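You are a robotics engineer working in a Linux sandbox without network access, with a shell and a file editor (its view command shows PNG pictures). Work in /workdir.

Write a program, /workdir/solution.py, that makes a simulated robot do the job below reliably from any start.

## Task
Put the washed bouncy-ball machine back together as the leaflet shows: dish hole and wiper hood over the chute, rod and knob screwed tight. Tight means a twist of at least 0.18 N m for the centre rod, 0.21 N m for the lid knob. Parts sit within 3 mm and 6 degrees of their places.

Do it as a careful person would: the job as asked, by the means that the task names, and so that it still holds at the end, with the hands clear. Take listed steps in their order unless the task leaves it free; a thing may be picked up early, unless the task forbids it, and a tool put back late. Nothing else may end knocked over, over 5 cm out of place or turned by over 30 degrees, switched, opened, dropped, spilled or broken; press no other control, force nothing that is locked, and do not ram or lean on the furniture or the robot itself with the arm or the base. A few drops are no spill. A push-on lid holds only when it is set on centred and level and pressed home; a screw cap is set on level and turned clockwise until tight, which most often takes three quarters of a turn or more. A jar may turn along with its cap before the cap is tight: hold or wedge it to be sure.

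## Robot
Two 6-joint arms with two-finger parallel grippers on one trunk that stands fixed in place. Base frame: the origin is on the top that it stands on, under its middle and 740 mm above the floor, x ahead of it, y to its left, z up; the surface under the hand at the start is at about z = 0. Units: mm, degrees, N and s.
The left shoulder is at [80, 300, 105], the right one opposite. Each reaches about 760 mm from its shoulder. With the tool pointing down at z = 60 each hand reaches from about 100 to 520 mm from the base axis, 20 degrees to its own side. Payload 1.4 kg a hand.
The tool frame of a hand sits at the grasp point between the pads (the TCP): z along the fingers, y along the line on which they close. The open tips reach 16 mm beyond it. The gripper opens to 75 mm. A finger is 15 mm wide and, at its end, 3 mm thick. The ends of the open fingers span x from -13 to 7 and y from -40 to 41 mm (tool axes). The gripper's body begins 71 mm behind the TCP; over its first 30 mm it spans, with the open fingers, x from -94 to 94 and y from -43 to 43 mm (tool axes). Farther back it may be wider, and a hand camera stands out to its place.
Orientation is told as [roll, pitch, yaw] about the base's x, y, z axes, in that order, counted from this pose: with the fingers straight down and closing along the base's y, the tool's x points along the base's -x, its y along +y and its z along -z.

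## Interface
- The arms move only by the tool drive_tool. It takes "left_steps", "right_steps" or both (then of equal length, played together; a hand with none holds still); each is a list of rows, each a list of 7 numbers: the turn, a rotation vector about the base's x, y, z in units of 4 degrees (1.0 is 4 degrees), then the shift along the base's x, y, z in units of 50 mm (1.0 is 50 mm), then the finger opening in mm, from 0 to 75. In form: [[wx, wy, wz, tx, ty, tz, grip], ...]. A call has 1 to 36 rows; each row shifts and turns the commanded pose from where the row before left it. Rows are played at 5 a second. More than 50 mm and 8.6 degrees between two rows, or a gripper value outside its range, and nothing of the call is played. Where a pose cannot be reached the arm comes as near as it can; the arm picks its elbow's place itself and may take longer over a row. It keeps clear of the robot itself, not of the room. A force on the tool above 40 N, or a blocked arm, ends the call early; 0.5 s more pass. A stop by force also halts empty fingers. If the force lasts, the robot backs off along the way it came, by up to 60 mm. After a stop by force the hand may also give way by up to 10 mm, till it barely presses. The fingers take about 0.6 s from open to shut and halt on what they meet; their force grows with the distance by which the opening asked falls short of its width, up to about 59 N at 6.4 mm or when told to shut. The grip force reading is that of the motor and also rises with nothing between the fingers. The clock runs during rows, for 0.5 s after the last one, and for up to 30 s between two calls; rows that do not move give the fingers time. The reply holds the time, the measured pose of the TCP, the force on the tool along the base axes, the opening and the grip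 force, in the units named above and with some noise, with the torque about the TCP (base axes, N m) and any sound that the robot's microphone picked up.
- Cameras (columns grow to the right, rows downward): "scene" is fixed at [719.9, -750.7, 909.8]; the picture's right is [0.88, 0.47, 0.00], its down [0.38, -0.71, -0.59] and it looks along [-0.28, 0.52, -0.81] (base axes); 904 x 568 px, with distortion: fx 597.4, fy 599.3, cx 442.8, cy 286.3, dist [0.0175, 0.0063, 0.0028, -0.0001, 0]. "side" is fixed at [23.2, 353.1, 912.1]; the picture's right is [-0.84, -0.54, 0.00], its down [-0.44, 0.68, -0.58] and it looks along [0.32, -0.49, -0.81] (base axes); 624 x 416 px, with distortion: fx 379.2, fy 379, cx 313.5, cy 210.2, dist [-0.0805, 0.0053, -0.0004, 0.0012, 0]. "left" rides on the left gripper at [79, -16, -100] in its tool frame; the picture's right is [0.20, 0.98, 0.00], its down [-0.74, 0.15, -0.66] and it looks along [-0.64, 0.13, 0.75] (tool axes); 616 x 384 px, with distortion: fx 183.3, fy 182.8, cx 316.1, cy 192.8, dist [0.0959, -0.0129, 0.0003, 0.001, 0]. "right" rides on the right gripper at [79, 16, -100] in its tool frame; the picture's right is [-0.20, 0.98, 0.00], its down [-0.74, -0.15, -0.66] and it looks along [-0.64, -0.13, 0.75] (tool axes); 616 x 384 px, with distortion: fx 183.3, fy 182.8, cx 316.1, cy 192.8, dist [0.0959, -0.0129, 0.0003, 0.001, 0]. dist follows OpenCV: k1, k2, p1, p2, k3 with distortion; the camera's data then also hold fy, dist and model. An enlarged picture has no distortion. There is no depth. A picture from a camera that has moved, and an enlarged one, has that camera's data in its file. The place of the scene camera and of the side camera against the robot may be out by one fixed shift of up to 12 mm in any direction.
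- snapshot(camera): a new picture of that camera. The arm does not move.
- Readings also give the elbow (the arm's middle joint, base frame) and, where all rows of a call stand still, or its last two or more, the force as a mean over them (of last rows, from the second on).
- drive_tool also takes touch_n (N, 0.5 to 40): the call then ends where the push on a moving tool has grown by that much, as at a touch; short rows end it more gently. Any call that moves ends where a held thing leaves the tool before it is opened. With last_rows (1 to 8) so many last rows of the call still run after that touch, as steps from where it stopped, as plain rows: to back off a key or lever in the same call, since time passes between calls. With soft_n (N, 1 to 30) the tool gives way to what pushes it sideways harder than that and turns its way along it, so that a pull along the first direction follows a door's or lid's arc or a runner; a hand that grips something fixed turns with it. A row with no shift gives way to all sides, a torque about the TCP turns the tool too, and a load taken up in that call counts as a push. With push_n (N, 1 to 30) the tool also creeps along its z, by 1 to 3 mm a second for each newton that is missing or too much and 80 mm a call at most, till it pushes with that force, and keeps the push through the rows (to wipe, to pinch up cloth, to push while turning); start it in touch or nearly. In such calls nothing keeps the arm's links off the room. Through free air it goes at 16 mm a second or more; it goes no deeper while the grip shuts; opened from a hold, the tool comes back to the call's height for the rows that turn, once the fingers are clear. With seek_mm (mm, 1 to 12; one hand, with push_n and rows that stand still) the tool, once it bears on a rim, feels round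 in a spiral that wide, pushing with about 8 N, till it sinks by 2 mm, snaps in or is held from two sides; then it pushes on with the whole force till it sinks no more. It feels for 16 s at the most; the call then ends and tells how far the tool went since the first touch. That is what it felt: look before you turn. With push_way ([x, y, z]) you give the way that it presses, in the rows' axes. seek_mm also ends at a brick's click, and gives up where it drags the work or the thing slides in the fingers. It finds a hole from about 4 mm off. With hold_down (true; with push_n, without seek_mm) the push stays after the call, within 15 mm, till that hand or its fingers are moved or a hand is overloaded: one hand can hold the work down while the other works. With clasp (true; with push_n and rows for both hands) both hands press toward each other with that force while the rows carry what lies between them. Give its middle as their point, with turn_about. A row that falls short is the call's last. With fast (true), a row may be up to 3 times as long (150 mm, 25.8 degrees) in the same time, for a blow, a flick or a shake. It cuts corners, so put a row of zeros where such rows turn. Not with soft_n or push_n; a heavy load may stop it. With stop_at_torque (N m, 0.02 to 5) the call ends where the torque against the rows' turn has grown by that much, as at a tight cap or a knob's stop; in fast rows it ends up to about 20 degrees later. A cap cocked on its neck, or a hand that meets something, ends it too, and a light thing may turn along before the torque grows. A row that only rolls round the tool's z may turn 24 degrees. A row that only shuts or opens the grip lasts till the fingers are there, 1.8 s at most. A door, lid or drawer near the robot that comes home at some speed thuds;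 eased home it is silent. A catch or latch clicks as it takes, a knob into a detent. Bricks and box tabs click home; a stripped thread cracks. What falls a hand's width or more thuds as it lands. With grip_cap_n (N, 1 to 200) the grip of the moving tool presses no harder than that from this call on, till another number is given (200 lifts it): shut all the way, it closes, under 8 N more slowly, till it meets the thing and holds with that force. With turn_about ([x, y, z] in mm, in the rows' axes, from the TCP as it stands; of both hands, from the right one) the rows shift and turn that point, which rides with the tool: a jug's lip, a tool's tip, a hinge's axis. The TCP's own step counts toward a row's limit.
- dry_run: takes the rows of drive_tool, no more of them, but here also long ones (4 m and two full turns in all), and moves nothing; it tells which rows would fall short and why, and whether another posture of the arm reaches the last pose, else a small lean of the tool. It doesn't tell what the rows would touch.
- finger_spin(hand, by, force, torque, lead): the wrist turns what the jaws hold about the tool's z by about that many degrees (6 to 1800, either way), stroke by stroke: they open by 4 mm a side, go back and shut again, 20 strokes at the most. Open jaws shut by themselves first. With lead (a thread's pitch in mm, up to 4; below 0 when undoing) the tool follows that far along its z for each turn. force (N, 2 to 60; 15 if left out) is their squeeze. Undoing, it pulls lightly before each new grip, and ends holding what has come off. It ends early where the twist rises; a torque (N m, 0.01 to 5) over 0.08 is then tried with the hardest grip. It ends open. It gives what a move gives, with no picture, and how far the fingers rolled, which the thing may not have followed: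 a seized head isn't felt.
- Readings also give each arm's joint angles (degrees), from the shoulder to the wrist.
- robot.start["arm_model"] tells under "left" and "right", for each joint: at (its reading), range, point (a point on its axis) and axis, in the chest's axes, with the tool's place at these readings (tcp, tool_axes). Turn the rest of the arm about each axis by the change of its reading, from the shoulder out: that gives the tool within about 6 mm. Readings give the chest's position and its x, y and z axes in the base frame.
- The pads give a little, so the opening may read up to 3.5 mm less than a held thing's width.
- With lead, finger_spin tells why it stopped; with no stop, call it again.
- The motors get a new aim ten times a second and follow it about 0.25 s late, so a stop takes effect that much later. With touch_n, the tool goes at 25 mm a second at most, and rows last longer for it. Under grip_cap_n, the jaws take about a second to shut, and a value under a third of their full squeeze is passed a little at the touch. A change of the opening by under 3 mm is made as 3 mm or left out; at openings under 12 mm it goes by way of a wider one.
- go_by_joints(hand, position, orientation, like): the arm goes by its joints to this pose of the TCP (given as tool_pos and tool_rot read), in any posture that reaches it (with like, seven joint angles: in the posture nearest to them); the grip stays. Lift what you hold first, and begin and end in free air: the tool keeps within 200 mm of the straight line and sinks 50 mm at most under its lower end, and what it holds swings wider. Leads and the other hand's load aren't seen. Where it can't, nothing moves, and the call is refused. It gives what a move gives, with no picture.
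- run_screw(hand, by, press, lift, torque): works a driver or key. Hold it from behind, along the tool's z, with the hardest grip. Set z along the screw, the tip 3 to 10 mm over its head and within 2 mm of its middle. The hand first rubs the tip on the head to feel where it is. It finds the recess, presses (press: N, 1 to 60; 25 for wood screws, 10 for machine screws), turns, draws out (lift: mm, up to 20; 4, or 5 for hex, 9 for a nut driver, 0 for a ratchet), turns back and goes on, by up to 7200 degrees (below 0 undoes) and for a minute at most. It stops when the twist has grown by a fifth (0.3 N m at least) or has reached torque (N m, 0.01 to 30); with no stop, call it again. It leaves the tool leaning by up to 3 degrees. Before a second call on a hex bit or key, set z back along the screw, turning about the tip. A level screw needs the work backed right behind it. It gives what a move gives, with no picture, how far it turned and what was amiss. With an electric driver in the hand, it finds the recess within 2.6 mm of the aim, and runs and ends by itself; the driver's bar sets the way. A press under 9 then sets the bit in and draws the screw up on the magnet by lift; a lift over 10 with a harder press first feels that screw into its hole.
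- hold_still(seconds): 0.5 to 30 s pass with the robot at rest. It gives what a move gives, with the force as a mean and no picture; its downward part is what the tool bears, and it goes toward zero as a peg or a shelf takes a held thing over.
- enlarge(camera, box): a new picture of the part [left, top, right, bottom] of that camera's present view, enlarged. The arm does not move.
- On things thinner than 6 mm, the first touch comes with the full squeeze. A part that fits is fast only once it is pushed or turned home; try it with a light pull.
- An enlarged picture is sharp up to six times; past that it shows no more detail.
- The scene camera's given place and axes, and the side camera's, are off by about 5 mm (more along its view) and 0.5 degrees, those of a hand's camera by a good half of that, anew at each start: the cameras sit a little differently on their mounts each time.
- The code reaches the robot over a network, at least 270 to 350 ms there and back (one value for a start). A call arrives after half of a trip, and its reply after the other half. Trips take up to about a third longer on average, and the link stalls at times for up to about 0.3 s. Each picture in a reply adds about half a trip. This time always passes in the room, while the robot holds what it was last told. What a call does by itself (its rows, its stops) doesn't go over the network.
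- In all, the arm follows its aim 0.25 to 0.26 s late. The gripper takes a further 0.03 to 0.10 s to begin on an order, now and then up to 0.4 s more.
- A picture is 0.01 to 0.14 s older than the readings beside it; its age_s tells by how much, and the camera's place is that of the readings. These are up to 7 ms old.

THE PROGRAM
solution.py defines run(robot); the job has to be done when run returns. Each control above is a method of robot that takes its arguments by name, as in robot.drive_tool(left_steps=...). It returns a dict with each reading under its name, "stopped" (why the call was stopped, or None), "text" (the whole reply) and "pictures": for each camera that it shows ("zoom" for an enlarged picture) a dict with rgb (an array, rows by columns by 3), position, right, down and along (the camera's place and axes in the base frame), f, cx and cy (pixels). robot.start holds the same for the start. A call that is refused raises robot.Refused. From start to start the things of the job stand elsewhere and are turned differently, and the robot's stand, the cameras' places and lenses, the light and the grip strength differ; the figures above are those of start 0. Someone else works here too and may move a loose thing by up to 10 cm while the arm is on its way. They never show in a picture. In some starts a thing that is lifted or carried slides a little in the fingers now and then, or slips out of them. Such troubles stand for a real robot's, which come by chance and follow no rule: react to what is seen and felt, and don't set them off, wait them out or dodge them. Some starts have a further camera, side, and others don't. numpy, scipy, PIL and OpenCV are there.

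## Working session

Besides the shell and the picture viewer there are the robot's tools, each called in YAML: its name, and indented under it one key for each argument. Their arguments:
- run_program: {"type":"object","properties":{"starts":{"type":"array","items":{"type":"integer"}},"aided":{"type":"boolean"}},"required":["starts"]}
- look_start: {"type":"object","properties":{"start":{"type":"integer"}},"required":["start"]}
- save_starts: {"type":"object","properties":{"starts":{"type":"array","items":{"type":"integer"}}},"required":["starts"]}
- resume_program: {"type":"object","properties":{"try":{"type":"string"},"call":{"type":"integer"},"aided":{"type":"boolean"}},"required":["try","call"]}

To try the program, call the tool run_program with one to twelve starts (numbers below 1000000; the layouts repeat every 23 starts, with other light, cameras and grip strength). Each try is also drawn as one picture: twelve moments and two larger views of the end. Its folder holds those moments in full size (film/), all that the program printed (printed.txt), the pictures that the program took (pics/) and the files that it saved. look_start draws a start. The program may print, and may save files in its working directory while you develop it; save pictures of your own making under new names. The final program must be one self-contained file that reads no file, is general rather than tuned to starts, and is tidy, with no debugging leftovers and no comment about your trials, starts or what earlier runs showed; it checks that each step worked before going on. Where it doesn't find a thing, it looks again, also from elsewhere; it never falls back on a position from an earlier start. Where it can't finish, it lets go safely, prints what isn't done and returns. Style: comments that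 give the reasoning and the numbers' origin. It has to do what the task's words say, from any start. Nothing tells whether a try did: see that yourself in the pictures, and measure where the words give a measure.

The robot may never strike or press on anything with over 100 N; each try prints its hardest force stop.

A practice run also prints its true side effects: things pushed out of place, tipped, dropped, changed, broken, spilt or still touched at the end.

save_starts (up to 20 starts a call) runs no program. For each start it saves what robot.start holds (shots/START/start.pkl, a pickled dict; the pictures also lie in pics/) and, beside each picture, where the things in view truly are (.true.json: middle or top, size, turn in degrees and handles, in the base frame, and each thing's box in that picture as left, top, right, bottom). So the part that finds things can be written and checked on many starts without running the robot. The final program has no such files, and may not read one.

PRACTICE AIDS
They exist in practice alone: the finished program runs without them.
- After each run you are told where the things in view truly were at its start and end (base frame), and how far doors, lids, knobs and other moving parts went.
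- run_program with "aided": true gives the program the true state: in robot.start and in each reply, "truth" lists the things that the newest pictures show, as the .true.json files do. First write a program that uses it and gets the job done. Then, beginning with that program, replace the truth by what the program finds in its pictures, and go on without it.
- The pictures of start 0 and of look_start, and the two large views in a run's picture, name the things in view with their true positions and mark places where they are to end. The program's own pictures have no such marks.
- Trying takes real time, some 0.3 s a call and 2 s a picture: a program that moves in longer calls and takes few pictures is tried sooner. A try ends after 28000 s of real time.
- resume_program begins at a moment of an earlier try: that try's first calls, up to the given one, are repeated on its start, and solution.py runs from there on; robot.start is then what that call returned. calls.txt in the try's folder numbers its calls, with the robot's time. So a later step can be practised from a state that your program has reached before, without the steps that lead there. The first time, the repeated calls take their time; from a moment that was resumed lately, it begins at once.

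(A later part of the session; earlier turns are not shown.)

```bash
cd /workdir; cat src/g_room.py src/h_plan.py src/i_rig.py
```

```text
# ---------------------------------------------------------------- keeping clear
# The robot is taken as balls (x, y, z, radius), sized from enlarged pictures of it.

def ball_row(a, b, radius, count):
    return np.c_[np.linspace(a, b, count), np.full(count, float(radius))]


def finger_balls():
    """One finger, its gripping face at y = 0. Rows: z, x of the slanted back edge, thickness."""
    rows = ((14, -6, 3.5), (10.5, -9.5, 4), (7, -13, 4.5), (3, -17, 5), (-2, -22, 6), (-7, -27, 7), (-13, -33, 9),
            (-20, -41, 11), (-29, -51, 15), (-40, -64, 20), (-54, -94, 23))
    return np.vstack([ball_row((7.5 - t / 2, t / 2, z), (back + t / 2, t / 2, z), 0.55 * t,
                               int((7.5 - back - t) / (0.85 * t)) + 2) for z, back, t in rows])


FINGER = finger_balls()
LINK_BALLS = {
    1: ball_row((0, 0, 0), (0, 0, 264), 43, 9),
    2: np.vstack([ball_row((-10, 0, 10), (-50, 0, 50), 50, 2), ball_row((-60, 0, 90), (-60, 0, 245), 38, 5)]),
    3: np.array([[-35.0, 0, 30, 38], [-65, 0, 74, 44]]),
    4: ball_row((0, 0, -5), (0, 0, 20), 35, 2),
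}
CAMERA_Y = {"left": -17.0, "right": 17.0}


def hand_balls(side, width):
    palm = [ball_row((-80, y, -74), (-13, y, -74), 14, 5) for y in (-30, -10, 10, 30)]
    y = CAMERA_Y[side]
    bulk = np.vstack(palm + [ball_row((-44, 0, -98), (-44, 0, -130), 31, 3), [[-82, 0, -95, 19]],
                             ball_row((-8, 0.3 * y, -120), (70, y, -113), 6.5, 10), [[86, y, -109, 16]]])
    # Only the fingers are known to the millimetre.
    return np.vstack([(FINGER + [0, width / 2, 0, 0]) * [1, s, 1, 1] for s in (1, -1)] + [bulk + [0, 0, 0, 2]])


def cover(shape, gap=14.0):
    """Small balls all over a shape's surface."""
    if not hasattr(shape, "balls"):
        grid = np.stack(np.meshgrid(*[np.linspace(a, b, int((b - a) / 4) + 2)
                                      for a, b in zip(shape.low, shape.high)]), -1).reshape(-1, 3)
        pts = np.vstack([shape.pts, grid[np.abs(shape.distance(grid)) < 2]])
        pts = pts[np.unique(np.floor(pts / gap), axis=0, return_index=True)[1]]
        shape.balls = np.c_[pts, np.full(len(pts), 3.0)]
    return shape.balls


def carried(T, balls):
    """Balls moved by poses (..., 4, 4)."""
    centres = balls[:, :3] @ np.swapaxes(T[..., :3, :3], -1, -2) + T[..., None, :3, 3]
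    return np.concatenate([centres, np.broadcast_to(balls[:, 3:], centres.shape[:-1] + (1,))], -1)


def gap_to(shape, T, balls, enough=40.0):
    """Least distance from each set of balls (..., n, 4) to a shape; exact only below enough."""
    X = (balls[..., :3] - T[:3, 3]) @ T[:3, :3]
    d = (np.abs(X - shape.middle) - (shape.high - shape.low) / 2).max(-1) - balls[..., 3]
    near = d < enough
    if near.any():
        d[near] = shape.distance(X[near]) - balls[..., 3][near]
    return d.min(-1)


def gap_between(a, b):
    d = np.linalg.norm(a[..., :, None, :3] - b[..., None, :, :3], axis=-1) - a[..., :, None, 3] - b[..., None, :, 3]
    return d.min((-1, -2))


def wide_hand(side):
    """The hand as the robot's own check against itself takes it, mapped out with dry runs."""
    return np.array([[80, CAMERA_Y[side], -120, 20], [-53, 0, -97, 78]]
                    + [b for s in (1, -1) for b in ([-3, 41 * s, -11, 16], [-10, 32 * s, -68, 36])], float)


def arm_balls(side, frames):
    return np.concatenate([carried(frames[k], b) for k, b in {**LINK_BALLS, 6: wide_hand(side)}.items()], -2)


@functools.lru_cache(None)
def pillar(radius, top):
    return Shape([Lathe([(0, 0), (radius, 0), (radius, top), (0, top)])])


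# The camera mast stands on the base's origin and leans back; each arm stands on a short pillar and a plate.
FIXTURES = {"mast": (Shape(pillar(48, 110).solids + [box(-400, 25, -28, 28, 0, 900)]), np.eye(4), 5),
            **{side + " base": (Shape(pillar(48, 140).solids + [box(-36, 36, -100, 100, 0, 65)]), flat(*BASE[side][:2]), 3)
               for side in SIDES}}
TRUNK = np.vstack([ball_row((-21, 0, 0), (-21, 0, 600), 15, 20)] + [ball_row(b * [1, 1, 0], b + 4 * UP, 57, 4) for b in BASE.values()])


class Space:
    """Where one arm may be, given the things in the room, its grip and what it carries."""

    def __init__(self, linkage, things, width, other=None, load=None):
        """things: {name: (shape, pose, extra distance)}; other: the other arm's balls; load: (shape, pose in hand)."""
        self.linkage, self.side, self.frames, self.things = linkage, linkage.side, linkage.frames, {**FIXTURES, **things}
        self.hand, self.other, self.load = hand_balls(self.side, width), other, load
        if load is not None:
            self.hand = np.vstack([self.hand, carried(load[1], cover(load[0]))])

    def gap(self, q, enough=40.0):
        """Least distance to anything, for joint angles (..., 6)."""
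        q = np.atleast_2d(q)
        frames = self.frames(q)
        hand = carried(frames[6], self.hand)
        links = {k: carried(frames[k], b) for k, b in LINK_BALLS.items()}
        wrist = np.concatenate([hand, links[3], links[4]], -2)
        whole = np.concatenate([wrist, links[1], links[2]], -2)
        # With the wrist right over the first joint, the arm would whip round.
        d = np.minimum((wrist[..., 2] - wrist[..., 3]).min(-1), ((frames[4] - frames[0])[:, :3, 3] * frames[0][:, :3, 0]).sum(-1) - 45)
        low, high = (whole[..., :3] - whole[..., 3:]).min(-2), (whole[..., :3] + whole[..., 3:]).max(-2)
        for name, (shape, T, pad) in self.things.items():
            corners = apply(T, shape.corners)
            near = ((low < corners.max(0) + enough + pad) & (high > corners.min(0) - enough - pad)).all(-1)
            if near.any():
                balls = wrist if name == self.side + " base" or name.endswith(" zone") else whole
                d[near] = np.minimum(d[near], gap_to(shape, T, balls[near], enough + pad) - pad)
        wide = carried(frames[6], wide_hand(self.side))
        d = np.minimum(d, np.minimum(gap_between(wide, links[1]), gap_between(wide, TRUNK)) - 3)
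        if self.other is not None:
            outer = np.concatenate([hand[:, 2 * len(FINGER)::2], arm_balls(self.side, frames)], -2)
            d = np.minimum(d, gap_between(outer, self.other) - 5)
        return d

    def free_line(self, a, b, margin):
        """Is the straight way in joint angles free? margin(q) is the distance to be kept at q."""
        sweep = np.abs(b - a) @ [9, 9, 7, 4.5, 3.5, 2.5]  # mm that a degree of each joint moves the hand, at most
        q = np.linspace(a, b, int(sweep / 14) + 2)
        for part in (q[2::5], q):
            if len(part) and (self.gap(part) < margin(part)).any():
                return False
            if self.load is not None and ((self.frames(part)[6] @ self.load[1])[:, 2, 2] < self.upright).any():
                return False
        return True

    def level_way(self, start, end):
        """Joint angles that carry the load quite level from over one place on the table to over another, or None."""
        (x, y), (u, v), yaw = start[:2, 3], end[:2, 3], yaw_of(start)
        turn = wrap(yaw_of(end) - yaw)
        for z, turn in itertools.product((LIFT, 70, 100, 130), (turn, turn - np.copysign(360, turn))):
            corners = np.array([(x, y, LIFT, yaw), (x, y, z, yaw), (u, v, z, yaw + turn), (u, v, LIFT, yaw + turn)])
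            way = [flat(*a + t * (b - a)) for a, b in zip(corners, corners[1:]) for t in ease(int(norm(b - a) / 4) + 2)]
            q, room = self.linkage.joints(np.array(way) @ inv(self.load[1]))
            if room.min() > 2 and np.abs(np.diff(q, axis=0)).max() < 15 and self.gap(q).min() > 6:
                return q
        return None

    def route(self, a, b, rng, keep=25.0):
        """Joint angles of the corners of a free way from a to b, or None."""
        ends = np.array([a, b])
        end_gap, end_at = self.gap(ends), self.frames(ends)[6][:, :3, 3]
        if self.load is not None:
            self.upright = min(0.8, (self.frames(ends)[6] @ self.load[1])[:, 2, 2].min() - 0.05)

        def margin(q):
            # Near either end the way may be as tight as that end is.
            far = np.linalg.norm(self.frames(q)[6][:, None, :3, 3] - end_at, axis=-1)
            return np.minimum(keep, (np.minimum(0.8 * end_gap, end_gap - 1) + 0.12 * far).min(-1))

        if self.free_line(a, b, margin):
            return [a, b]
        # Two trees of free lines, grown from the ends toward samples round the straight way, till they meet.
        length = lambda d: np.abs(d) @ [1, 1, 0.8, 0.5, 0.4, 0.25]
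        low, high = JOINT_RANGE[self.side]
        trees = [[[a]], [[b]]]
        for wide in np.repeat([12, 25, 45], 2):
            via = a + rng.uniform(-0.1, 1.1, (150, 1)) * (b - a) + rng.normal(size=(150, 6)) * wide * [0.7, 1, 1, 1, 0.8, 0.8]
            via = np.clip(via, low + [4, 50, 35, 4, 4, 4], high - 4)
            via = via[self.gap(via) > keep + 5]
            for v in sorted(via, key=lambda v: length(v - a) + length(v - b))[:25]:
                ways = []
                for tree in trees:
                    tries = sorted(tree[1:], key=lambda way: length(way[-1] - v))[:1]
                    way = next((way for way in tree[:1] + tries if self.free_line(way[-1], v, margin)), None)
                    if way is not None:
                        tree.append(way + [v])
                        ways.append(way)
                if len(ways) == 2:
                    return ways[0] + [v] + ways[1][::-1]
        return None


# ---------------------------------------------------------------- grasps

LIFT = 40  # mm that a hand goes straight up or down next to a part


class Grasp:
    """The tool's pose in a part's frame, closing on a level line and leaning about that line."""

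    def __init__(self, x, y, low, bearing, width, cost, lean, top):
        R = turn(UP * (bearing - 90)) @ turn([0, -lean, 0]) @ TOOL_DOWN
        tip = min(R[2] @ (7, 0, 16), R[2] @ (-3, 0, 16))
        self.T = pose(R, (x - 9 * R[0, 2], y - 9 * R[1, 2], low - tip))
        self.low, self.width, self.lean, self.cost = low, width, lean, cost + abs(lean - 5) / 30
        self.wide, self.loose = min(75.0, width + 18), max(13.0, width + 7)
        # The empty hand comes and goes from above, but from the side where the part stands far above it.
        self.away = UP * LIFT if top - low < 30 else UP * 20 - 45 * unit(R[:, 2] * [1, 1, 0])

    def off(self, share):
        return shifted(self.T, self.away * share)


class Part:
    """seat: its place in the foot's frame. fold: in how many ways round it fits. weight: in N.

    over: the height above the seat at which it clears the machine. gates: the heights at which it
    enters a narrow place on the way down. sites: where the fingers may close, as (x, y, height of
    the fingertips, bearing of the closing line, width, cost). A screw's seat is where its thread
    begins; thread is how far it goes down from there, and tight the twist (N m) that it needs.
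    """

    def __init__(self, name, seat, fold, weight, over, gates, sites, thread=0.0, tight=None):
        self.name, self.shape, self.seat, self.fold, self.weight = name, SHAPES[name], flat(*seat), fold, weight
        self.over, self.gates, self.sites, self.thread, self.tight = over, gates, sites, thread, tight
        self.turns = np.array([flat(0, 0, 0, 360 * k / fold) for k in range(fold)])

    def grasps(self):
        """Those that the open hand can reach without touching the part."""
        flips = (0,) if self.fold % 2 == 0 and all(s[:2] == (0, 0) for s in self.sites) else (0, 180)
        grasps = [Grasp(x, y, low, bearing + flip, width, cost, lean, self.shape.high[2])
                  for x, y, low, bearing, width, cost in self.sites
                  for flip in flips for lean in (-30, -20, -10, 0, 10, 20, 28, 36, 44, 52, 60, 68, 76, 84)]
        way = lambda g: np.array([g.off(share) for share in (0, 0.2, 0.5, 1)])
        return [g for g in grasps if min(gap_to(self.shape, np.eye(4), carried(way(g), hand_balls(side, g.loose + 2))).min()
                                         for side in SIDES) > 0.5]


def round_sites(radius, low, width, count, cost=0.0):
    angles = np.arange(count) * (360 if radius else 180) / count
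    return [(radius * np.cos(np.radians(a)), radius * np.sin(np.radians(a)), low, a, width, cost) for a in angles]


ROUND = 24  # a round part is tried every 15 degrees
PITCH = 1.0  # mm that the M6 threads go down in a turn
FIRST_TURN = 30  # degrees by which a screw is turned into its thread before it is let go
PARTS = {part.name: part for part in (
    Part("foot", (0, 0, 0), 1, 8.0, LIFT, (), round_sites(0, 105, 14, 12) + round_sites(0, 75, 14, 12, 0.5)),
    Part("cup", (0, 29, 12), 2, 0.2, 30, (7,),
         [(0, 0, 17, 0, 56, 0), (0, 0, 24, 0, 56, 0.3), (0, 6, 24, 0, 56, 0.6), (0, 12.5, 25, 90, 2.8, 1),
          (0, 0, 22, 90, 27.8, 0), (17, 0, 22, 90, 27.8, 0.6), (-17, 0, 22, 90, 27.8, 0.6)]),
    Part("chute", (0, -44.6, 12), 1, 0.6, 30, (7,),
         [(0, 5, 12, 0, 38, 0), (0, 0, 21, 0, 38, 0.3), (0, -10, 17, 0, 38, 0.6), (0, -30.75, 8, 90, 2.5, 2),
          (0, 0, 6, 90, 64, 1)]),
    Part("body", (0, 0, 12), 1, 3.0, 168, (33, 12),
         both(lambda s: (54.3 * s, 0, 76, 0, 3.4, 0)) + [(0, 54.3, 76, 90, 3.4, 0)]
         + both(lambda s: (54.3 * s, 25, 82, 0, 3.4, 1.5)) + both(lambda s: (54.3 * s, -25, 82, 0, 3.4, 1.5))),
    Part("mechanism", (0, -55.5, 56), 1, 1.7, 80, (56,), [(0, 1.45, 45.5, 90, 12.1, 0.5), (0, 1.45, 39, 90, 12.1, 0)]),
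    Part("dish", (0, 0, 105), 1, 1.4, 85, (59, 7), round_sites(57, 13, 9.1, 16)),
    Part("wheel", (0, 0, 116), 1, 0.8, 72, (48, 13), round_sites(0, 14, 28, 12)),
    Part("wiper", (0, 0, 130), 1, 0.2, 50, (23, 12),
         [(0, 0, 11, 0, 26, 0), (0, 0, 15, 0, 26, 0.5), (0, 0, 15.5, 90, 26, 1.5), (0, -32, 4, 0, 44, 1.5)]),
    Part("rod", (0, 0, 159.5), ROUND, 0.9, 34, (4.5,),
         [(0, 0, 4, 0, 26, 0), (0, 0, 25, 0, 8, 0.5), (0, 0, 45, 0, 8, 1), (0, 0, 70, 0, 8, 1.5)], 6.5, 0.18),
    Part("globe", (0, 0, 131), ROUND, 1.1, 152, (12,), [(55, 0, 82, 0, 4, 0), (55, 0, 87, 0, 4, 1.5), (55, 0, 91, 0, 4, 3)]),
    Part("lid", (0, 0, 224), ROUND, 1.0, 64, (44, 6), [(0, 0, 20.5, 0, 36, 0)]),
    Part("knob", (0, 0, 260), ROUND, 0.5, 36, (8,), [(0, 0, 7, 0, 31.4, 0)], 4, 0.21),
)}


class Stand:
    """A part standing at T: what each grasp costs there, with the hand going straight up by lift
    and turning clockwise by sweep. space(side, opening) gives the room to move in."""

    def __init__(self, part, T, linkages, space, lift=LIFT, sweep=0, opening="wide"):
        self.part, self.T, self.space, self.opening, self.checked = part, T, space, opening, {}
        way = [flat(0, 0, h) for h in np.linspace(0, lift, 4)] + [flat(0, 0, 0, -a) for a in range(sweep, 0, -25)]
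        tools = T @ part.turns[:, None] @ np.array([[step @ g.T for step in way] + [g.off(1)] for g in part.grasps])[:, None]
        self.q, self.bound = {}, {}
        for side in SIDES:
            self.q[side], room = linkages[side].joints(tools)
            room = room.min(-1)
            self.bound[side] = np.where(room > 4, np.maximum(0, 14 - room) / 4, np.inf)

    def least(self, side):
        return self.bound[side].min(1)

    def best(self, side, g):
        """(cost, way round) of a grasp, once the room it needs has been checked."""
        if (side, g) not in self.checked:
            best, space = (np.inf, 0), self.space(side, getattr(self.part.grasps[g], self.opening))
            for k in np.argsort(self.bound[side][g]):
                if self.bound[side][g, k] >= best[0] - 0.2:
                    break
                gap = space.gap(self.q[side][g, k], 12).min()
                if gap > 1:
                    best = min(best, (self.bound[side][g, k] + max(0, 9 - gap) / 4 + max(0, 3.5 - gap), k))
            self.checked[side, g] = best
        return self.checked[side, g]

    def costs(self):
        return {side: np.array([self.best(side, g)[0] for g in range(len(self.part.grasps))]) for side in SIDES}

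    def choose(self, before, limit=np.inf):
        """The cheapest (cost, side, grasp) here, given what each grasp has cost before."""
        best = None
        for bound, side, g in sorted((c, side, g) for side in SIDES for g, c in enumerate(before[side] + self.least(side))):
            if bound >= limit:
                break
            cost = before[side][g] + self.best(side, g)[0]
            if cost < limit:
                limit, best = cost, (cost, side, g)
        return best

    def place(self, side, g):
        """The turn of the part under which that grasp is best."""
        return self.part.turns[self.best(side, g)[1]]


class Leg:
    """One carry: the arm, the grasp, how the part is turned for it at either end, and the spot on the
    table where it goes (None for its seat). With a sweep, it is the turning of a screw in such strokes."""

    def __init__(self, part, cost, side, g, take, put=None, spot=None, sweep=0):
        self.part, self.side, self.g, self.take, self.put, self.spot = part, side, g, take, put, spot
        self.name, self.grasp, self.cost, self.sweep = part.name, part.grasps[g], cost, sweep


# ---------------------------------------------------------------- the robot

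class Trouble(Exception):
    """A step did not work out."""


class Moved(Trouble):
    """A thing was found in a new place, so the plan is out of date."""


def ease(count):
    return (1 - np.cos(np.pi * np.arange(1, count + 1) / count)) / 2


class Rig:
    """The arms and cameras. All poses that go in and out are true ones, not readings."""

    def __init__(self, robot):
        self.robot, self.belief, self.rng = robot, Belief(), np.random.default_rng(0)
        self.lenses, self.mounts = robot.start["pictures"], {side: [] for side in SIDES}
        self.aim = {side: tool_of(side, robot.start) for side in SIDES}
        self.lag = {side: np.zeros(6) for side in SIDES}
        self.held = None  # the leg under way, while its part is in the hand
        self.grip = {side: float(np.clip(robot.start[side + "_width"], 0, 75)) for side in SIDES}
        self.take(robot.start)
        for camera, picture in self.lenses.items():
            told = View(camera, picture).told
            # The spreads are the mounting errors that the task names.
            if camera in SIDES:
                self.belief.add(camera + " eye", inv(self.aim[camera]) @ told, spread(0.2, 0.2, 3.2, 3.2), camera)
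            else:
                self.belief.add(camera + " eye", told, spread(0.5, 0.5, 8, 8))

    def take(self, reply):
        self.reply = reply
        for side in SIDES:
            self.belief.read(side, solve_joints(side, tool_of(side, reply))[0])
            self.belief.shapes[side] = make_fingers(round(self.width(side)))

    def width(self, side):
        return self.reply[side + "_width"]

    def wrench(self, side):
        return np.r_[self.reply[side + "_wrist_torque"], self.reply[side + "_force"]]

    def holds(self, side):
        return self.held is not None and self.held.side == side

    def frames(self, side):
        return self.belief.linkage(side).frames(self.belief.q[side])

    def joints(self, side, T):
        q, room = self.belief.linkage(side).joints(T)
        if np.min(room) < 0:
            raise Trouble("out of the %s arm's reach" % side)
        return q

    # Rows count from the commanded pose (the aim), which the robot doesn't tell, so it is tracked here.

    def aim_for(self, side, q, press=0.0):
        """The aim under which the arm rests at q, its load borne, or pressed down by that many N."""
        if self.holds(side):
            centre = chain(side, q)[6][:3, :3] @ apply(self.belief.value[self.held.name], self.held.part.shape.middle)
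            force = UP * (self.held.part.weight - press)
            q = q + give(side, q, np.r_[np.cross(centre, force) / 1000, force])
        return twisted(chain(side, q)[6], self.lag[side])

    def note_lag(self, side):
        """At rest in free air: friction leaves the arm a little off its goal, so aim off by as much."""
        miss = twist_to(self.aim_for(side, self.belief.q[side]), self.aim[side])
        self.lag[side] = self.lag[side] + miss * (0.9 if norm(miss[3:]) > 2.5 else 0.6)

    def play(self, side, aims, **options):
        """Sends the aim through these poses, one a row. Returns why it was stopped, or None."""
        way = [self.aim[side]]
        for T in aims:
            start, d = way[-1], twist_to(way[-1], T)
            count = int(max(norm(d[:3]) / 8, norm(d[3:]) / 45)) + 1  # within the limits of a row
            way += [twisted(start, d * (k + 1) / count) for k in range(count)]
        rows = [[*map(float, twist_to(a, b) / [4, 4, 4, 50, 50, 50]), self.grip[side]] for a, b in zip(way, way[1:])]
        for i in range(0, len(rows), 36):
            try:
                self.take(self.robot.drive_tool(**{side + "_steps": rows[i:i + 36]}, **options))
            except self.robot.Refused as refusal:
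                raise Trouble("a move was refused: %s" % refusal) from None
            self.aim[side] = way[min(i + 36, len(rows))]
            stopped = self.reply["stopped"] or ("out of reach" if "out of reach" in self.reply["text"] else None)
            if stopped:
                # The aim is then left about where the tool got to.
                self.aim[side] = self.aim_for(side, self.belief.q[side])
                return stopped
        return None

    def move(self, side, stretches, free=True, press=0.0, **options):
        """Goes through lists of joint angles, halting after each so that the lagging arm cuts no corner."""
        off, aims = twist_to(self.aim_for(side, self.belief.q[side], press), self.aim[side]), []
        for qs in stretches:
            aims += [twisted(self.aim_for(side, q, press), off * (1 - t)) for q, t in zip(qs, ease(len(qs)))]
            aims, off = aims + aims[-1:], np.zeros(6)
        stopped = self.play(side, aims, **options)
        if free and not stopped:
            self.note_lag(side)
        return stopped

    def glide(self, side, *goals, pace=8.0, **options):
        """Straight lines through these poses, at about pace mm a row, easing in and out."""
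        stretches = []
        for start, T in zip((self.belief.pose(side), *goals), goals):
            d = twist_to(start, T)
            shares = ease(int(max(norm(d[3:]) / pace, norm(d[:3]) / 4)) + 3)
            stretches.append(self.joints(side, np.array([twisted(start, d * t) for t in shares])))
        stopped = self.move(side, stretches, **options)
        if stopped:
            raise Trouble("the %s hand was stopped: %s" % (side, stopped))

    def follow(self, side, corners):
        """Straight lines in joint angles; slower with a load."""
        stretches = []
        for a, b in zip(corners, corners[1:]):
            fine = chain(side, np.linspace(a, b, 20))[6]
            rates = np.array([twist_to(A, B) for A, B in zip(fine, fine[1:])]) * 19
            rows = max(np.linalg.norm(rates[:, 3:], axis=1).max() / 28, np.linalg.norm(rates[:, :3], axis=1).max() / 4.8)
            stretches.append(a + np.outer(ease(int(rows * (1.4 if self.holds(side) else 1)) + 3), b - a))
        return self.move(side, stretches)

    def set_grip(self, side, opening, **options):
        self.grip[side] = float(opening)
        self.play(side, [self.aim[side]] * 3, **options)

    def photo(self, camera, X=None):
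        """An enlarged picture that holds the points X, or the whole view."""
        lens, belief = self.lenses[camera], self.belief
        size = np.array(lens["rgb"].shape[1::-1], float)
        low, high = np.zeros(2), size
        if X is not None:
            x = apply(inv(belief.pose(camera + " eye")), X)
            x = np.clip(x[:, :2] / np.maximum(x[:, 2:], 10), -1.5, 1.5)
            k1, k2 = lens.get("dist", (0, 0))[:2]
            r2 = (x * x).sum(1, keepdims=True)
            uv = np.clip(x * (1 + k1 * r2 + k2 * r2 ** 2) * lens["f"] + [lens["cx"], lens["cy"]], 0, size)
            half = np.clip(((uv.max(0) - uv.min(0) + 8) / size).max(), 1 / 6, 1) * size / 2
            middle = np.clip((uv.max(0) + uv.min(0)) / 2, half, size - half)
            low, high = middle - half, middle + half
        reply = self.robot.enlarge(camera=camera, box=[int(round(v)) for v in (*low, *high)])
        view = View(camera + " eye", reply["pictures"]["zoom"])
        if camera in SIDES:
            # The arm creeps on a little after its last reading, which the picture's pose tells.
            self.mounts[camera].append(inv(tool_of(camera, self.reply)) @ view.told)
            belief.read(camera, solve_joints(camera, view.told @ inv(np.mean(self.mounts[camera], 0)))[0])
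        return self.masked(view)

    def masked(self, view):
        """Tells a view where it was taken from and what the robot hides in it."""
        view.T, balls = self.belief.pose(view.camera), [TRUNK + [0, 0, 0, 4]]
        for side in SIDES:
            frames = self.frames(side)
            balls += [carried(frames[k], b) for k, b in {**LINK_BALLS, 6: hand_balls(side, 75)[2 * len(FINGER):]}.items()]
        balls = np.vstack(balls)
        view.arms = balls[np.linalg.norm(balls[:, :3] - view.T[:3, 3], axis=1) > balls[:, 3] + 65]  # not the camera's bracket
        return view
```

```bash
cd /workdir; cat src/j_room.py src/jj_find.py
```

```text
# ---------------------------------------------------------------- looking and moving about

SEEN, SURE = 0.43, 0.75  # share of edges found: chance gives up to about 0.4, a true fit 0.5 to 0.95
SHIFT = 100  # mm by which someone may move a thing


PARKED, PEERING = (-25, 68, 80), (-15, 82, 84)  # shoulder, elbow and wrist: out of the way, and looking at the table


def folded(side, outward=55, roll=0, bends=PARKED):
    """An arm folded up high over its base, turned that far toward its own side."""
    sign = 1.0 if side == "left" else -1.0
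    return np.array([sign * outward, *bends, 0, sign * roll])


class Scout(Rig):
    def __init__(self, robot):
        super().__init__(robot)
        self.machine = ["foot"]

    def group(self, name):
        """The things that move with this one."""
        return list(self.machine) if name in self.machine else [name]

    def envelope(self, name):
        """Corners of the hull round a thing and all that moves with it, in its own frame."""
        X = np.vstack([SHAPES[name].corners] + [apply(self.belief.value[n], SHAPES[n].corners) for n in self.group(name)[1:]])
        return X[ConvexHull(X).vertices]

    def loose(self):
        """What stands on the table; the foot stands for all that is on it."""
        return [n for n in self.belief.shapes if self.belief.parent[n] is None]

    def note_table(self):
        """Whatever lies between the things and the robot's bases is surely table."""
        X = np.vstack([apply(self.belief.pose(n), SHAPES[n].corners) for n in self.loose()] + list(BASE.values()))
        self.table = Hull([(x, y, z) for x, y, _ in X for z in (-100, 100)])

    def around(self, names, camera):
        """Points round these things, as far out as they may be off."""
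        belief = self.belief
        doubt = max(np.sqrt(np.trace(belief.cov(n, camera + " eye")[3:, 3:])) for n in names)
        X = np.vstack([apply(belief.pose(n), belief.shapes[n].corners) for n in names])
        return np.vstack([X + d for d in np.vstack([np.eye(3), -np.eye(3)]) * (3 + 2 * doubt)])

    def judge(self, belief, view, names):
        """The belief fitted to a picture, the share of each thing's edges that the picture bears out, and
        a merit for choosing between two fits, in which a bold outline counts for more than a faint seam."""
        trial, sights = belief.fitted([view], names)
        scores, merits = {}, {}
        for name in names:
            # The machine is judged as a whole, since most of its parts show little.
            mine = [s for s in sights if s.thing in (self.group(name) if name == "foot" else [name])]
            count = sum(len(s.pts) for s in mine)
            if count > 25:
                # Glass shows only some of its edges, by chance as well as in a true fit.
                scores[name] = sum(len(s.pts) * s.match for s in mine) / count * (1.4 if belief.shapes[name].clear else 1)
                merits[name] = scores[name] + sum(len(s.pts) * s.bold for s in mine) / count
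        return trial, scores, merits

    def jolt(self, belief, name, size=1):
        """Allows for a slide between the pads, or for a nudge on the table."""
        side = belief.parent[name]
        R = axes_of(belief.pose(side))
        belief.blur(name, size ** 2 * (R @ np.diag(np.square([1, 5, 2, 7, 0.3, 7])) @ R.T if side else spread(0.03, 4, 4, 0.1)))

    def forget(self, name):
        self.belief.attach(name, None)
        self.belief.shapes.pop(name, None)

    def see(self, view, names, keep=True):
        """Fits things to a picture. Those that it doesn't bear out are left as they were.

        Tells for each whether it is there, or None where too little of it is in sight.
        """
        for name in set(names) - set(SIDES):
            self.belief.blur(name, spread(0.03, 0.08, 0.08, 0.03))
        trial, scores, merits = self.judge(self.belief, view, names)
        parent = self.belief.parent
        weak = [n for n in scores if n in PARTS and (parent[n] in SIDES or parent[n] is None and scores[n] < SURE)]
        if weak and keep:
            shaken = self.belief.copy()
            for name in weak:
                self.jolt(shaken, name)
            _, second, better = self.judge(shaken, view, names)
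            weak = [n for n in weak if second.get(n, 0) > SEEN and better[n] > merits[n] + 0.1]
            for name in weak:
                self.jolt(self.belief, name)
            if weak:
                trial, scores, _ = self.judge(self.belief, view, names)
        there = {n: bool(scores[n] > SEEN) if n in scores else None for n in names}
        if keep:
            right = [n for n in names if there[n] and not (n in self.machine and there.get("foot") is False)]
            if right:
                self.belief = trial if False not in there.values() else self.belief.fitted([view], right)[0]
        return there

    def look(self, camera, names, X=None):
        return self.see(self.photo(camera, self.around(names, camera) if X is None else X), names)

    def cameras(self, side=None):
        """This hand's camera first, then the fixed ones; a parked hand looks away from the work."""
        cameras = [camera for camera in self.lenses if camera not in SIDES or not self.parked(camera)]
        return sorted(cameras, key=lambda camera: (camera != side, camera in SIDES))

    def in_sight(self, camera, name):
        """The share of a thing that a camera could see now."""
        return self.belief.in_view(self.masked(View(camera + " eye", self.lenses[camera])), self.group(name))

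    def space(self, side, opening, things=None):
        """The room for an arm and its load; with things given, for a bare arm among those alone."""
        belief, mate = self.belief, SIDES[side == "left"]
        if things is not None:
            return Space(belief.linkage(side), things, opening)
        load = (self.held.part.shape, belief.value[self.held.name]) if self.holds(side) else None
        return Space(belief.linkage(side), self.things(), opening, arm_balls(mate, self.frames(mate)), load)

    def things(self, without=()):
        belief = self.belief
        without = (*SIDES, *without, *(m for n in belief.shapes if belief.parent[n] in SIDES for m in self.group(n)))
        things = {n: (shape, belief.pose(n), 0 if n in self.machine else 2 if n in PARTS else 4)
                  for n, shape in belief.shapes.items() if n not in without}
        if "leaflet" in things:
            things["wall"] = (WALL, belief.pose("leaflet"), 0)
        return things

    def wary_space(self, side):
        """The room that is left wherever a part may have been moved to meanwhile."""
        space = self.space(side, self.grip[side] or self.width(side))
        for name in set(self.loose()) & set(PARTS):
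            X = self.envelope(name)
            zone = pillar(round(np.hypot(*X[:, :2].T).max() + SHIFT, -1), round(X[:, 2].max(), -1))
            space.things[name + " zone"] = (zone, flat(*self.belief.pose(name)[:2, 3]), -10)
        if not set(PARTS) <= set(self.belief.shapes):
            space.things["unknown zone"] = (pillar(1000, SHAPES["foot"].high[2]), np.eye(4), 0)
        return space

    def travel(self, side, q, wary=False):
        if np.abs(q - self.belief.q[side]).max() < 1:
            return
        near = self.space(side, self.grip[side] or self.width(side))
        for space, keep in [(self.wary_space(side), 20)] * wary + [(near, 25), (near, 10)]:
            corners = space.route(self.belief.q[side], q, self.rng, keep)
            if corners is not None:
                stopped = self.follow(side, corners)
                if stopped:
                    raise Trouble("the %s arm was stopped on its way: %s" % (side, stopped))
                return
        raise Trouble("no free way for the %s arm" % side)

    def above(self, side, T, target=None):
        """Joint angles of a safe pose over T, if possible with the target well inside the hand's picture."""
        out = unit((T[:3, 3] - BASE[side]) * [1, 1, 0])
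        # High up, the arm can only point outward.
        moves = np.array([(up, lean, back) for up in range(0, 320, 20) for lean in range(-40, 61, 10)
                          for back in range(-80, 241, 40)], float)
        poses = np.array([twisted(T, np.r_[np.cross(out, UP) * lean, UP * up - out * back]) for up, lean, back in moves])
        cost = np.abs(moves) @ [1, 2, 1.2]
        if target is not None:
            eyes = poses @ self.belief.value[side + " eye"]
            x = np.einsum("nij,ni->nj", eyes[:, :3, :3], target - eyes[:, :3, 3])
            cost += 15 * np.maximum(0, np.degrees(np.arctan2(np.abs(x[:, :2]), x[:, 2:])) - [45, 32]).sum(1)
        q, room = self.belief.linkage(side).joints(poses[np.argsort(cost)])
        space, q = self.wary_space(side), q[room > 6]
        for i in range(0, len(q), 30):
            free = np.flatnonzero(space.gap(q[i:i + 30]) > 22)
            if len(free):
                return q[i + free[0]]
        return None

    def rise(self, side, name=None):
        q = self.above(side, self.belief.pose(side), name and self.belief.pose(name)[:3, 3])
        if q is not None:
            self.travel(side, q)

    def wake(self):
        """Nothing is known of the table yet, so the hands first go straight up, above all but the leaflet."""
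        for side in SIDES:
            T = self.belief.pose(side)
            out = unit((T[:3, 3] - BASE[side]) * [1, 1, 0])
            self.glide(side, twisted(T, np.r_[np.cross(out, UP) * 35, UP * (250 - T[2, 3])]), pace=15)
            self.follow(side, [self.belief.q[side], folded(side)])

    def parked(self, side):
        return np.abs(self.belief.q[side] - folded(side)).max() < 5

    def park(self, side):
        if not self.parked(side):
            self.rise(side)
            self.travel(side, folded(side), wary=True)


# ---------------------------------------------------------------- finding things

# Colours as ranges of log(red / green), log(blue / green) and log brightness, each counted from the
# table's in the same camera, which takes out its colour cast. Measured on known parts in many pictures.
RED, STEEL = ((0.45, 3), (-0.25, 0.2), (-3, 1)), ((-0.06, 0.19), (-0.05, 0.2), (-0.95, 1))
TABLE = ((-0.04, 0.04), (-0.04, 0.04), (-0.3, 0.3))
COLOURS = {  # in the order of the search: the plain ones first, which then hide no others
    "wheel": ((-3, -0.2), (0.35, 3), (-3, 1)),
    "jar": ((0.1, 0.5), (-4, -1.15), (-1.5, 1)),
    "leaflet": ((0.1, 0.2), (0.015, 0.11), (-0.12, 1)),
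    "body": RED, "lid": RED,
    "foot": ((0.04, 0.2), (0.03, 0.2), (-2, -0.55)),
    "dish": ((0.1, 0.22), (-0.08, 0.05), (-0.4, 1)),
    "wiper": ((0.47, 1.1), (-3, -0.3), (-3, 1)),
    "cup": ((-3, -0.2), (-3, -0.15), (-3, -0.3)),
    "knob": ((0.13, 0.44), (-1.15, -0.35), (-1.1, 0)),
    "globe": ((-0.12, -0.02), (0.03, 0.15), (-0.45, 0.05)),
    "mechanism": STEEL, "chute": STEEL, "rod": STEEL,
}
FOUND = 0.5  # share of edges that a thing must show when nothing else says that it is there
LOOKS = ((-65, 40), (-25, -60), (-55, 80), (0, 80), (30, -80), (55, 40))  # first and last joint: they cover the table
UNSURE = spread(0.03, 30, 100, 0.1)  # upright on the table, but anywhere


@functools.lru_cache(None)
def core(name):
    """Points inside the coloured part of a thing; of the jar that is the lid alone."""
    shape = SHAPES[name]
    X = np.random.default_rng(0).uniform(shape.low, shape.high, (12000, 3))
    return X[(shape.distance(X) < 0) & (X[:, 2] > (110 if name == "jar" else 0))][:50]


def whole_turn(name):
    """Degrees after which a thing looks the same again."""
    return 360 // (PARTS[name].fold if name in PARTS else ROUND if name == "jar" else 1)


def spun(name, T, yaw):
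    return twisted(T, np.r_[UP * yaw, 0, 0, 0], apply(T, SHAPES[name].middle))


def first(items):
    return items[0]


def sample(field, uv):
    flat_uv = uv.reshape(-1, uv.shape[-2], 2).astype(np.float32)
    values = [cv2.remap(field, flat_uv[i:i + 30000], None, cv2.INTER_NEAREST) for i in range(0, len(flat_uv), 30000)]
    return np.vstack(values).reshape(uv.shape[:-1])


class Finder(Scout):
    def __init__(self, robot):
        super().__init__(robot)
        self.green = {}  # for each camera: how many pixels of table it was taken from, and the table's colour
        self.lead = {}  # for each part: by how much its way round has fitted better than any other

    def tints(self, view):
        """Each pixel's colour, counted from the table's, and which pixels the robot leaves free."""
        level = np.log(view.smooth - 13)
        tints = np.dstack([level[..., 0] - level[..., 1], level[..., 2] - level[..., 1], level.mean(-1)])
        uv = np.stack(np.meshgrid(*[np.arange(2, n, 4) for n in view.size]), -1)
        X = view.on_level(uv, 0)
        free = ~behind_balls(X.reshape(-1, 3), view.T[:3, 3], view.arms + [0, 0, 0, 3]).reshape(X.shape[:2])
        # Right before the robot, nearly all that is greenish is table.
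        some = tints[2::4, 2::4]
        green = some[free & (np.abs(X[..., :2] - [330, 0]) < [200, 330]).all(-1) & (np.abs(some[..., :2].sum(-1) + 0.3) < 0.12)]
        if len(green) > self.green.get(view.camera, (30,))[0]:
            self.green[view.camera] = len(green), np.median(green, 0)
        free = cv2.resize(free.astype(np.uint8), tuple(view.size), interpolation=cv2.INTER_NEAREST)
        return tints - self.green.get(view.camera, (0, np.inf))[1], free

    def colour_maps(self, view, group):
        """What each pixel says for being inside a thing, and for being just outside it; 0 where it is hidden."""
        tints, free = self.tints(view)
        for name, shape in self.belief.shapes.items():
            for solid in shape.solids * (name not in group):
                uv, depth = view.project(apply(self.belief.pose(name), solid.tris.reshape(-1, 3)))
                if depth.min() > 5:
                    hull = cv2.convexHull(np.round(uv).astype(np.int32))
                    cv2.polylines(cv2.fillConvexPoly(free, hull, 0), [hull], True, 0, 3)
        within = lambda ranges: cv2.inRange(tints, *zip(*np.array(ranges, float).tolist())) > 0
        table = within(TABLE)
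        mine = np.any([within(COLOURS[n]) for n in group], 0) & ~table
        if group == ["leaflet"]:  # its print counts as paper
            paper = mine.astype(np.uint8) * free
            for outline in cv2.findContours(paper, cv2.RETR_EXTERNAL, cv2.CHAIN_APPROX_SIMPLE)[0]:
                cv2.fillConvexPoly(paper, cv2.convexHull(outline), 1)
            mine = (paper > 0) & ~table
        return np.float32(free * (2.0 * mine - 1)), np.float32(free * (1.0 * table - mine))

    def likely_places(self, view, name):
        """Poses on the table at which a picture shows a thing's colour in its outline, and table round it."""
        group = self.group(name)
        inside, outside = self.colour_maps(view, group)
        inner = np.vstack([core(name)] + [apply(self.belief.value[n], core(n)) for n in group[1:]])[::len(group)]
        corners = self.envelope(name)
        corners = corners[::len(corners) // 48 + 1]
        step = np.clip(np.ptp(corners[:, :2], axis=0).max() / 12, 4, 20)
        P = np.stack(np.meshgrid(np.arange(-100, 900, step), np.arange(-800, 800, step), [0.0]), -1).reshape(-1, 1, 3)
        P = P[(sample(inside, view.project(P + inner[:12] * [0.3, 0.3, 1])[0]) > 0).mean(1) > 0.15]
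        if len(P) == 0:
            return []
        ways, scores = unit(ring(4, 0)[0][:, :2]), []
        yaws = range(0, whole_turn(name), 30 if step < 20 else 15)
        for yaw in yaws:
            uv, depth = view.project(P + apply(flat(0, 0, 0, yaw), corners))
            rim = np.take_along_axis(uv, np.einsum("nik,jk->nji", uv, ways).argmax(-1)[..., None], 1)
            rim += ways * (2 + 1.2 * step * view.f / depth.mean(1))[:, None, None]
            rim = np.concatenate([rim, (rim + np.roll(rim, 1, 1)) / 2], 1)
            within = sample(inside, view.project(P + apply(flat(0, 0, 0, yaw), inner))[0])
            beside = sample(outside, rim).mean(1)
            # The leaflet faces the robot; other tables have leaflets too, but they are not green.
            facing = unit(P[:, 0]) @ flat(0, 0, 0, yaw)[:3, 1] > 0.3 if name == "leaflet" else True
            scores.append((within.mean(1) + beside) * (beside > 0.05) * facing)
        scores, places = np.array(scores), []
        while scores.max() > 0.3 and len(places) < 3:
            k, i = np.unravel_index(scores.argmax(), scores.shape)
            places.append(flat(*P[i, 0], yaws[k]))
            scores[:, np.linalg.norm(P[:, 0] - P[i, 0], axis=1) < 30 + 6 * step] = 0
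        return places

    def placed(self, name, T):
        belief = self.belief.copy()
        belief.add(name, T, UNSURE)
        belief.shapes[name] = SHAPES[name]
        return belief

    def try_out(self, view, name, guess):
        """The score and the belief after fitting a thing afresh from a guess."""
        belief = self.placed(name, guess)
        # A guess tells in which direction the thing lies from the camera, but hardly how far off.
        ray = guess[:3, 3] - belief.pose(view.camera)[:3, 3]
        cov = spread(5, 5, 2, 2) + block_diag(np.zeros((3, 3)), 0.01 * np.outer(ray, ray))
        belief.learn(Tie(name, view.camera, belief.pose(name, view.camera), cov))
        trial, scores, _ = self.judge(belief, view, self.group(name))
        # A few edges fit anywhere, so a good part of the thing has to be in sight.
        return scores.get(name, 0) * min(1, trial.in_view(view, self.group(name)) / 0.6), trial

    def quarters(self, view, name, T):
        """Fits of a part at T and turned by quarters; some show their way round only by a hole or a slot."""
        yaws = range(0, whole_turn(name) if name in PARTS else 1, 90)
        return [self.try_out(view, name, spun(name, T, yaw)) for yaw in yaws]

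    def identify(self, view, name, T, reach):
        """Tries a thing every way round within reach of T. The best fit: its score and its belief."""
        grid = np.linspace(-reach, reach, 21)
        shifts, guesses = np.stack(np.meshgrid(grid, grid, [0.0]), -1).reshape(-1, 1, 3), []
        for yaw in range(0, whole_turn(name), 15) if name != "leaflet" else range(-12, 13, 3):
            guess = spun(name, T, yaw)
            X, normal = self.placed(name, guess).lines(view, self.group(name))
            if len(X) > 20:
                px = view.f / np.median(view.project(X)[1])
                scores = view.agreement(X + shifts, normal, max(reach / 10, 0.035 * SHAPES[name].radius) * px)
                guesses.append((-scores.max(), yaw, shifted(guess, shifts[scores.argmax(), 0])))
        fits = {}
        for _, yaw, guess in sorted(guesses, key=lambda guess: guess[:2]):
            if len(fits) < 3 and all(abs(wrap(yaw - other, whole_turn(name))) > 25 for other in fits):
                fits[yaw] = self.try_out(view, name, guess)
        best = max(fits.values(), key=first, default=(0, None))
        return max([best] + self.quarters(view, name, best[1].pose(name)), key=first) if best[0] > 0.35 else best

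    def spot(self, camera, names):
        """Looks for these things with one camera. Returns those that it didn't find."""
        whole, missing = self.photo(camera), list(names)
        # The things that are known tell how the camera truly stands; the plainest go first.
        known = sorted(set(self.loose()) - set(names), key=lambda n: (
            -self.belief.in_view(whole, [n]) * min(SHAPES[n].radius, 70) * (n in PARTS and n != "globe"), n))
        self.see(whole, [n for name in known for n in self.group(name)])
        for name in names:
            for T in self.likely_places(self.masked(whole), name) if name in missing else []:
                corners, reach = self.envelope(name), 12 + 0.15 * SHAPES[name].radius
                X = apply(T, ring(np.hypot(*corners[:, :2].T).max() + reach, 0)[0])
                view = self.photo(camera, np.vstack([X, X + UP * corners[:, 2].max()]))
                # Parts of one colour are told apart by their edges.
                score, belief, best = max(((*self.identify(self.masked(view), n, T, reach), n)
                                           for n in missing if COLOURS[n] == COLOURS[name]), key=first)
                if score > FOUND + 0.18 * (best == "leaflet"):  # its long edges fit even when it is slid along them
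                    self.belief, self.lead[best] = belief, 0.0
                    missing.remove(best)
                if name not in missing:
                    break
        return missing

    def vantages(self, side=None):
        """Yields the cameras as they stand, and again each time that a free arm has gone to another look."""
        yield from self.cameras(side)
        for count, look in enumerate(LOOKS):
            for side, mate in (SIDES, SIDES[::-1]):
                with contextlib.suppress(Trouble):
                    if not self.holds(side):
                        if not self.holds(mate):
                            self.park(mate)
                        self.rise(side)
                        self.travel(side, folded(side, *look, PEERING), wary=True)
                        yield from self.cameras(side)[:3 if count < 2 else 1]

    def survey(self):
        """Finds everything. The first looks are taken anyway, since they teach how each arm is bent."""
        self.wake()
        for side in SIDES:
            self.look(side, [side])
        missing, looks = list(COLOURS), 0
        for camera in self.vantages():
            looks += camera in SIDES
            if missing or camera in SIDES:
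                missing = self.spot(camera, missing)
            if not missing and looks >= 4:
                break
        lost = [name for name in missing if name in PARTS]
        if lost:
            raise Trouble("can't find the " + ", ".join(lost))
        self.note_table()

    def find(self, side, name):
        for camera in self.vantages(side):
            if not self.spot(camera, [name]):
                return
        raise Trouble("can't find the " + name)

    def confirm(self, side, name):
        """Is the thing where it is thought to be? Asks one camera after the other."""
        group = self.group(name)
        for camera in self.cameras(side):
            if self.in_sight(camera, name) > 0.35:
                view = self.photo(camera, self.around(group, camera))
                there = self.see(view, group)[group[0]]
                if there and len(group) == 1:
                    self.check_way_round(view, name)
                if there is not None:
                    return there
        return None

    def check_way_round(self, view, name):
        """Keeps count of how much better a part fits as it is than turned by quarters, and turns it if it doesn't."""
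        if whole_turn(name) > 90 and self.lead.get(name, 1) < 0.1:
            fits = self.quarters(view, name, self.belief.pose(name))
            score, belief = max(fits[1:], key=first)
            self.lead[name] += fits[0][0] - score
            if self.lead[name] < -0.005:
                self.belief, self.lead[name] = belief, -self.lead[name]

    def look_round(self, side, name, near):
        """Checks a thing and those near a point, and finds again what isn't there. Moved, if any is elsewhere."""
        names = [n for n in self.loose() if n in PARTS and (n == name or norm((self.belief.pose(n)[:3, 3] - near)[:2]) < 330)]
        before = {n: self.belief.pose(n) for n in names}
        doubtful = [n for n in names if n == name and self.confirm(side, n) is False]
        if not doubtful and set(names) - {name}:
            there = self.see(self.photo(side), [n for n in names for n in self.group(n)], keep=False)
            doubtful = [n for n in names if n != name and there[n] is False and self.confirm(side, n) is False]
        for n in doubtful:
            self.find(side, n)
        for n in names:
            moved = twist_to(before[n], self.belief.pose(n))
            if norm(moved[3:]) > 12 or abs(moved[2]) > 10:
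                raise Moved(n)

    def approach(self, side, goal, name):
        """Crosses high over the table, makes sure that nothing has moved, and only then goes down."""
        target = self.belief.pose(name)[:3, 3] if name else goal()[:3, 3] * [1, 1, 0]
        lookout = self.above(side, goal(), target)
        self.rise(side)
        if lookout is not None:
            self.travel(side, lookout, wary=True)
        self.look_round(side, name, target)
        self.park(SIDES[side == "left"])
        self.travel(side, self.joints(side, goal()))
```

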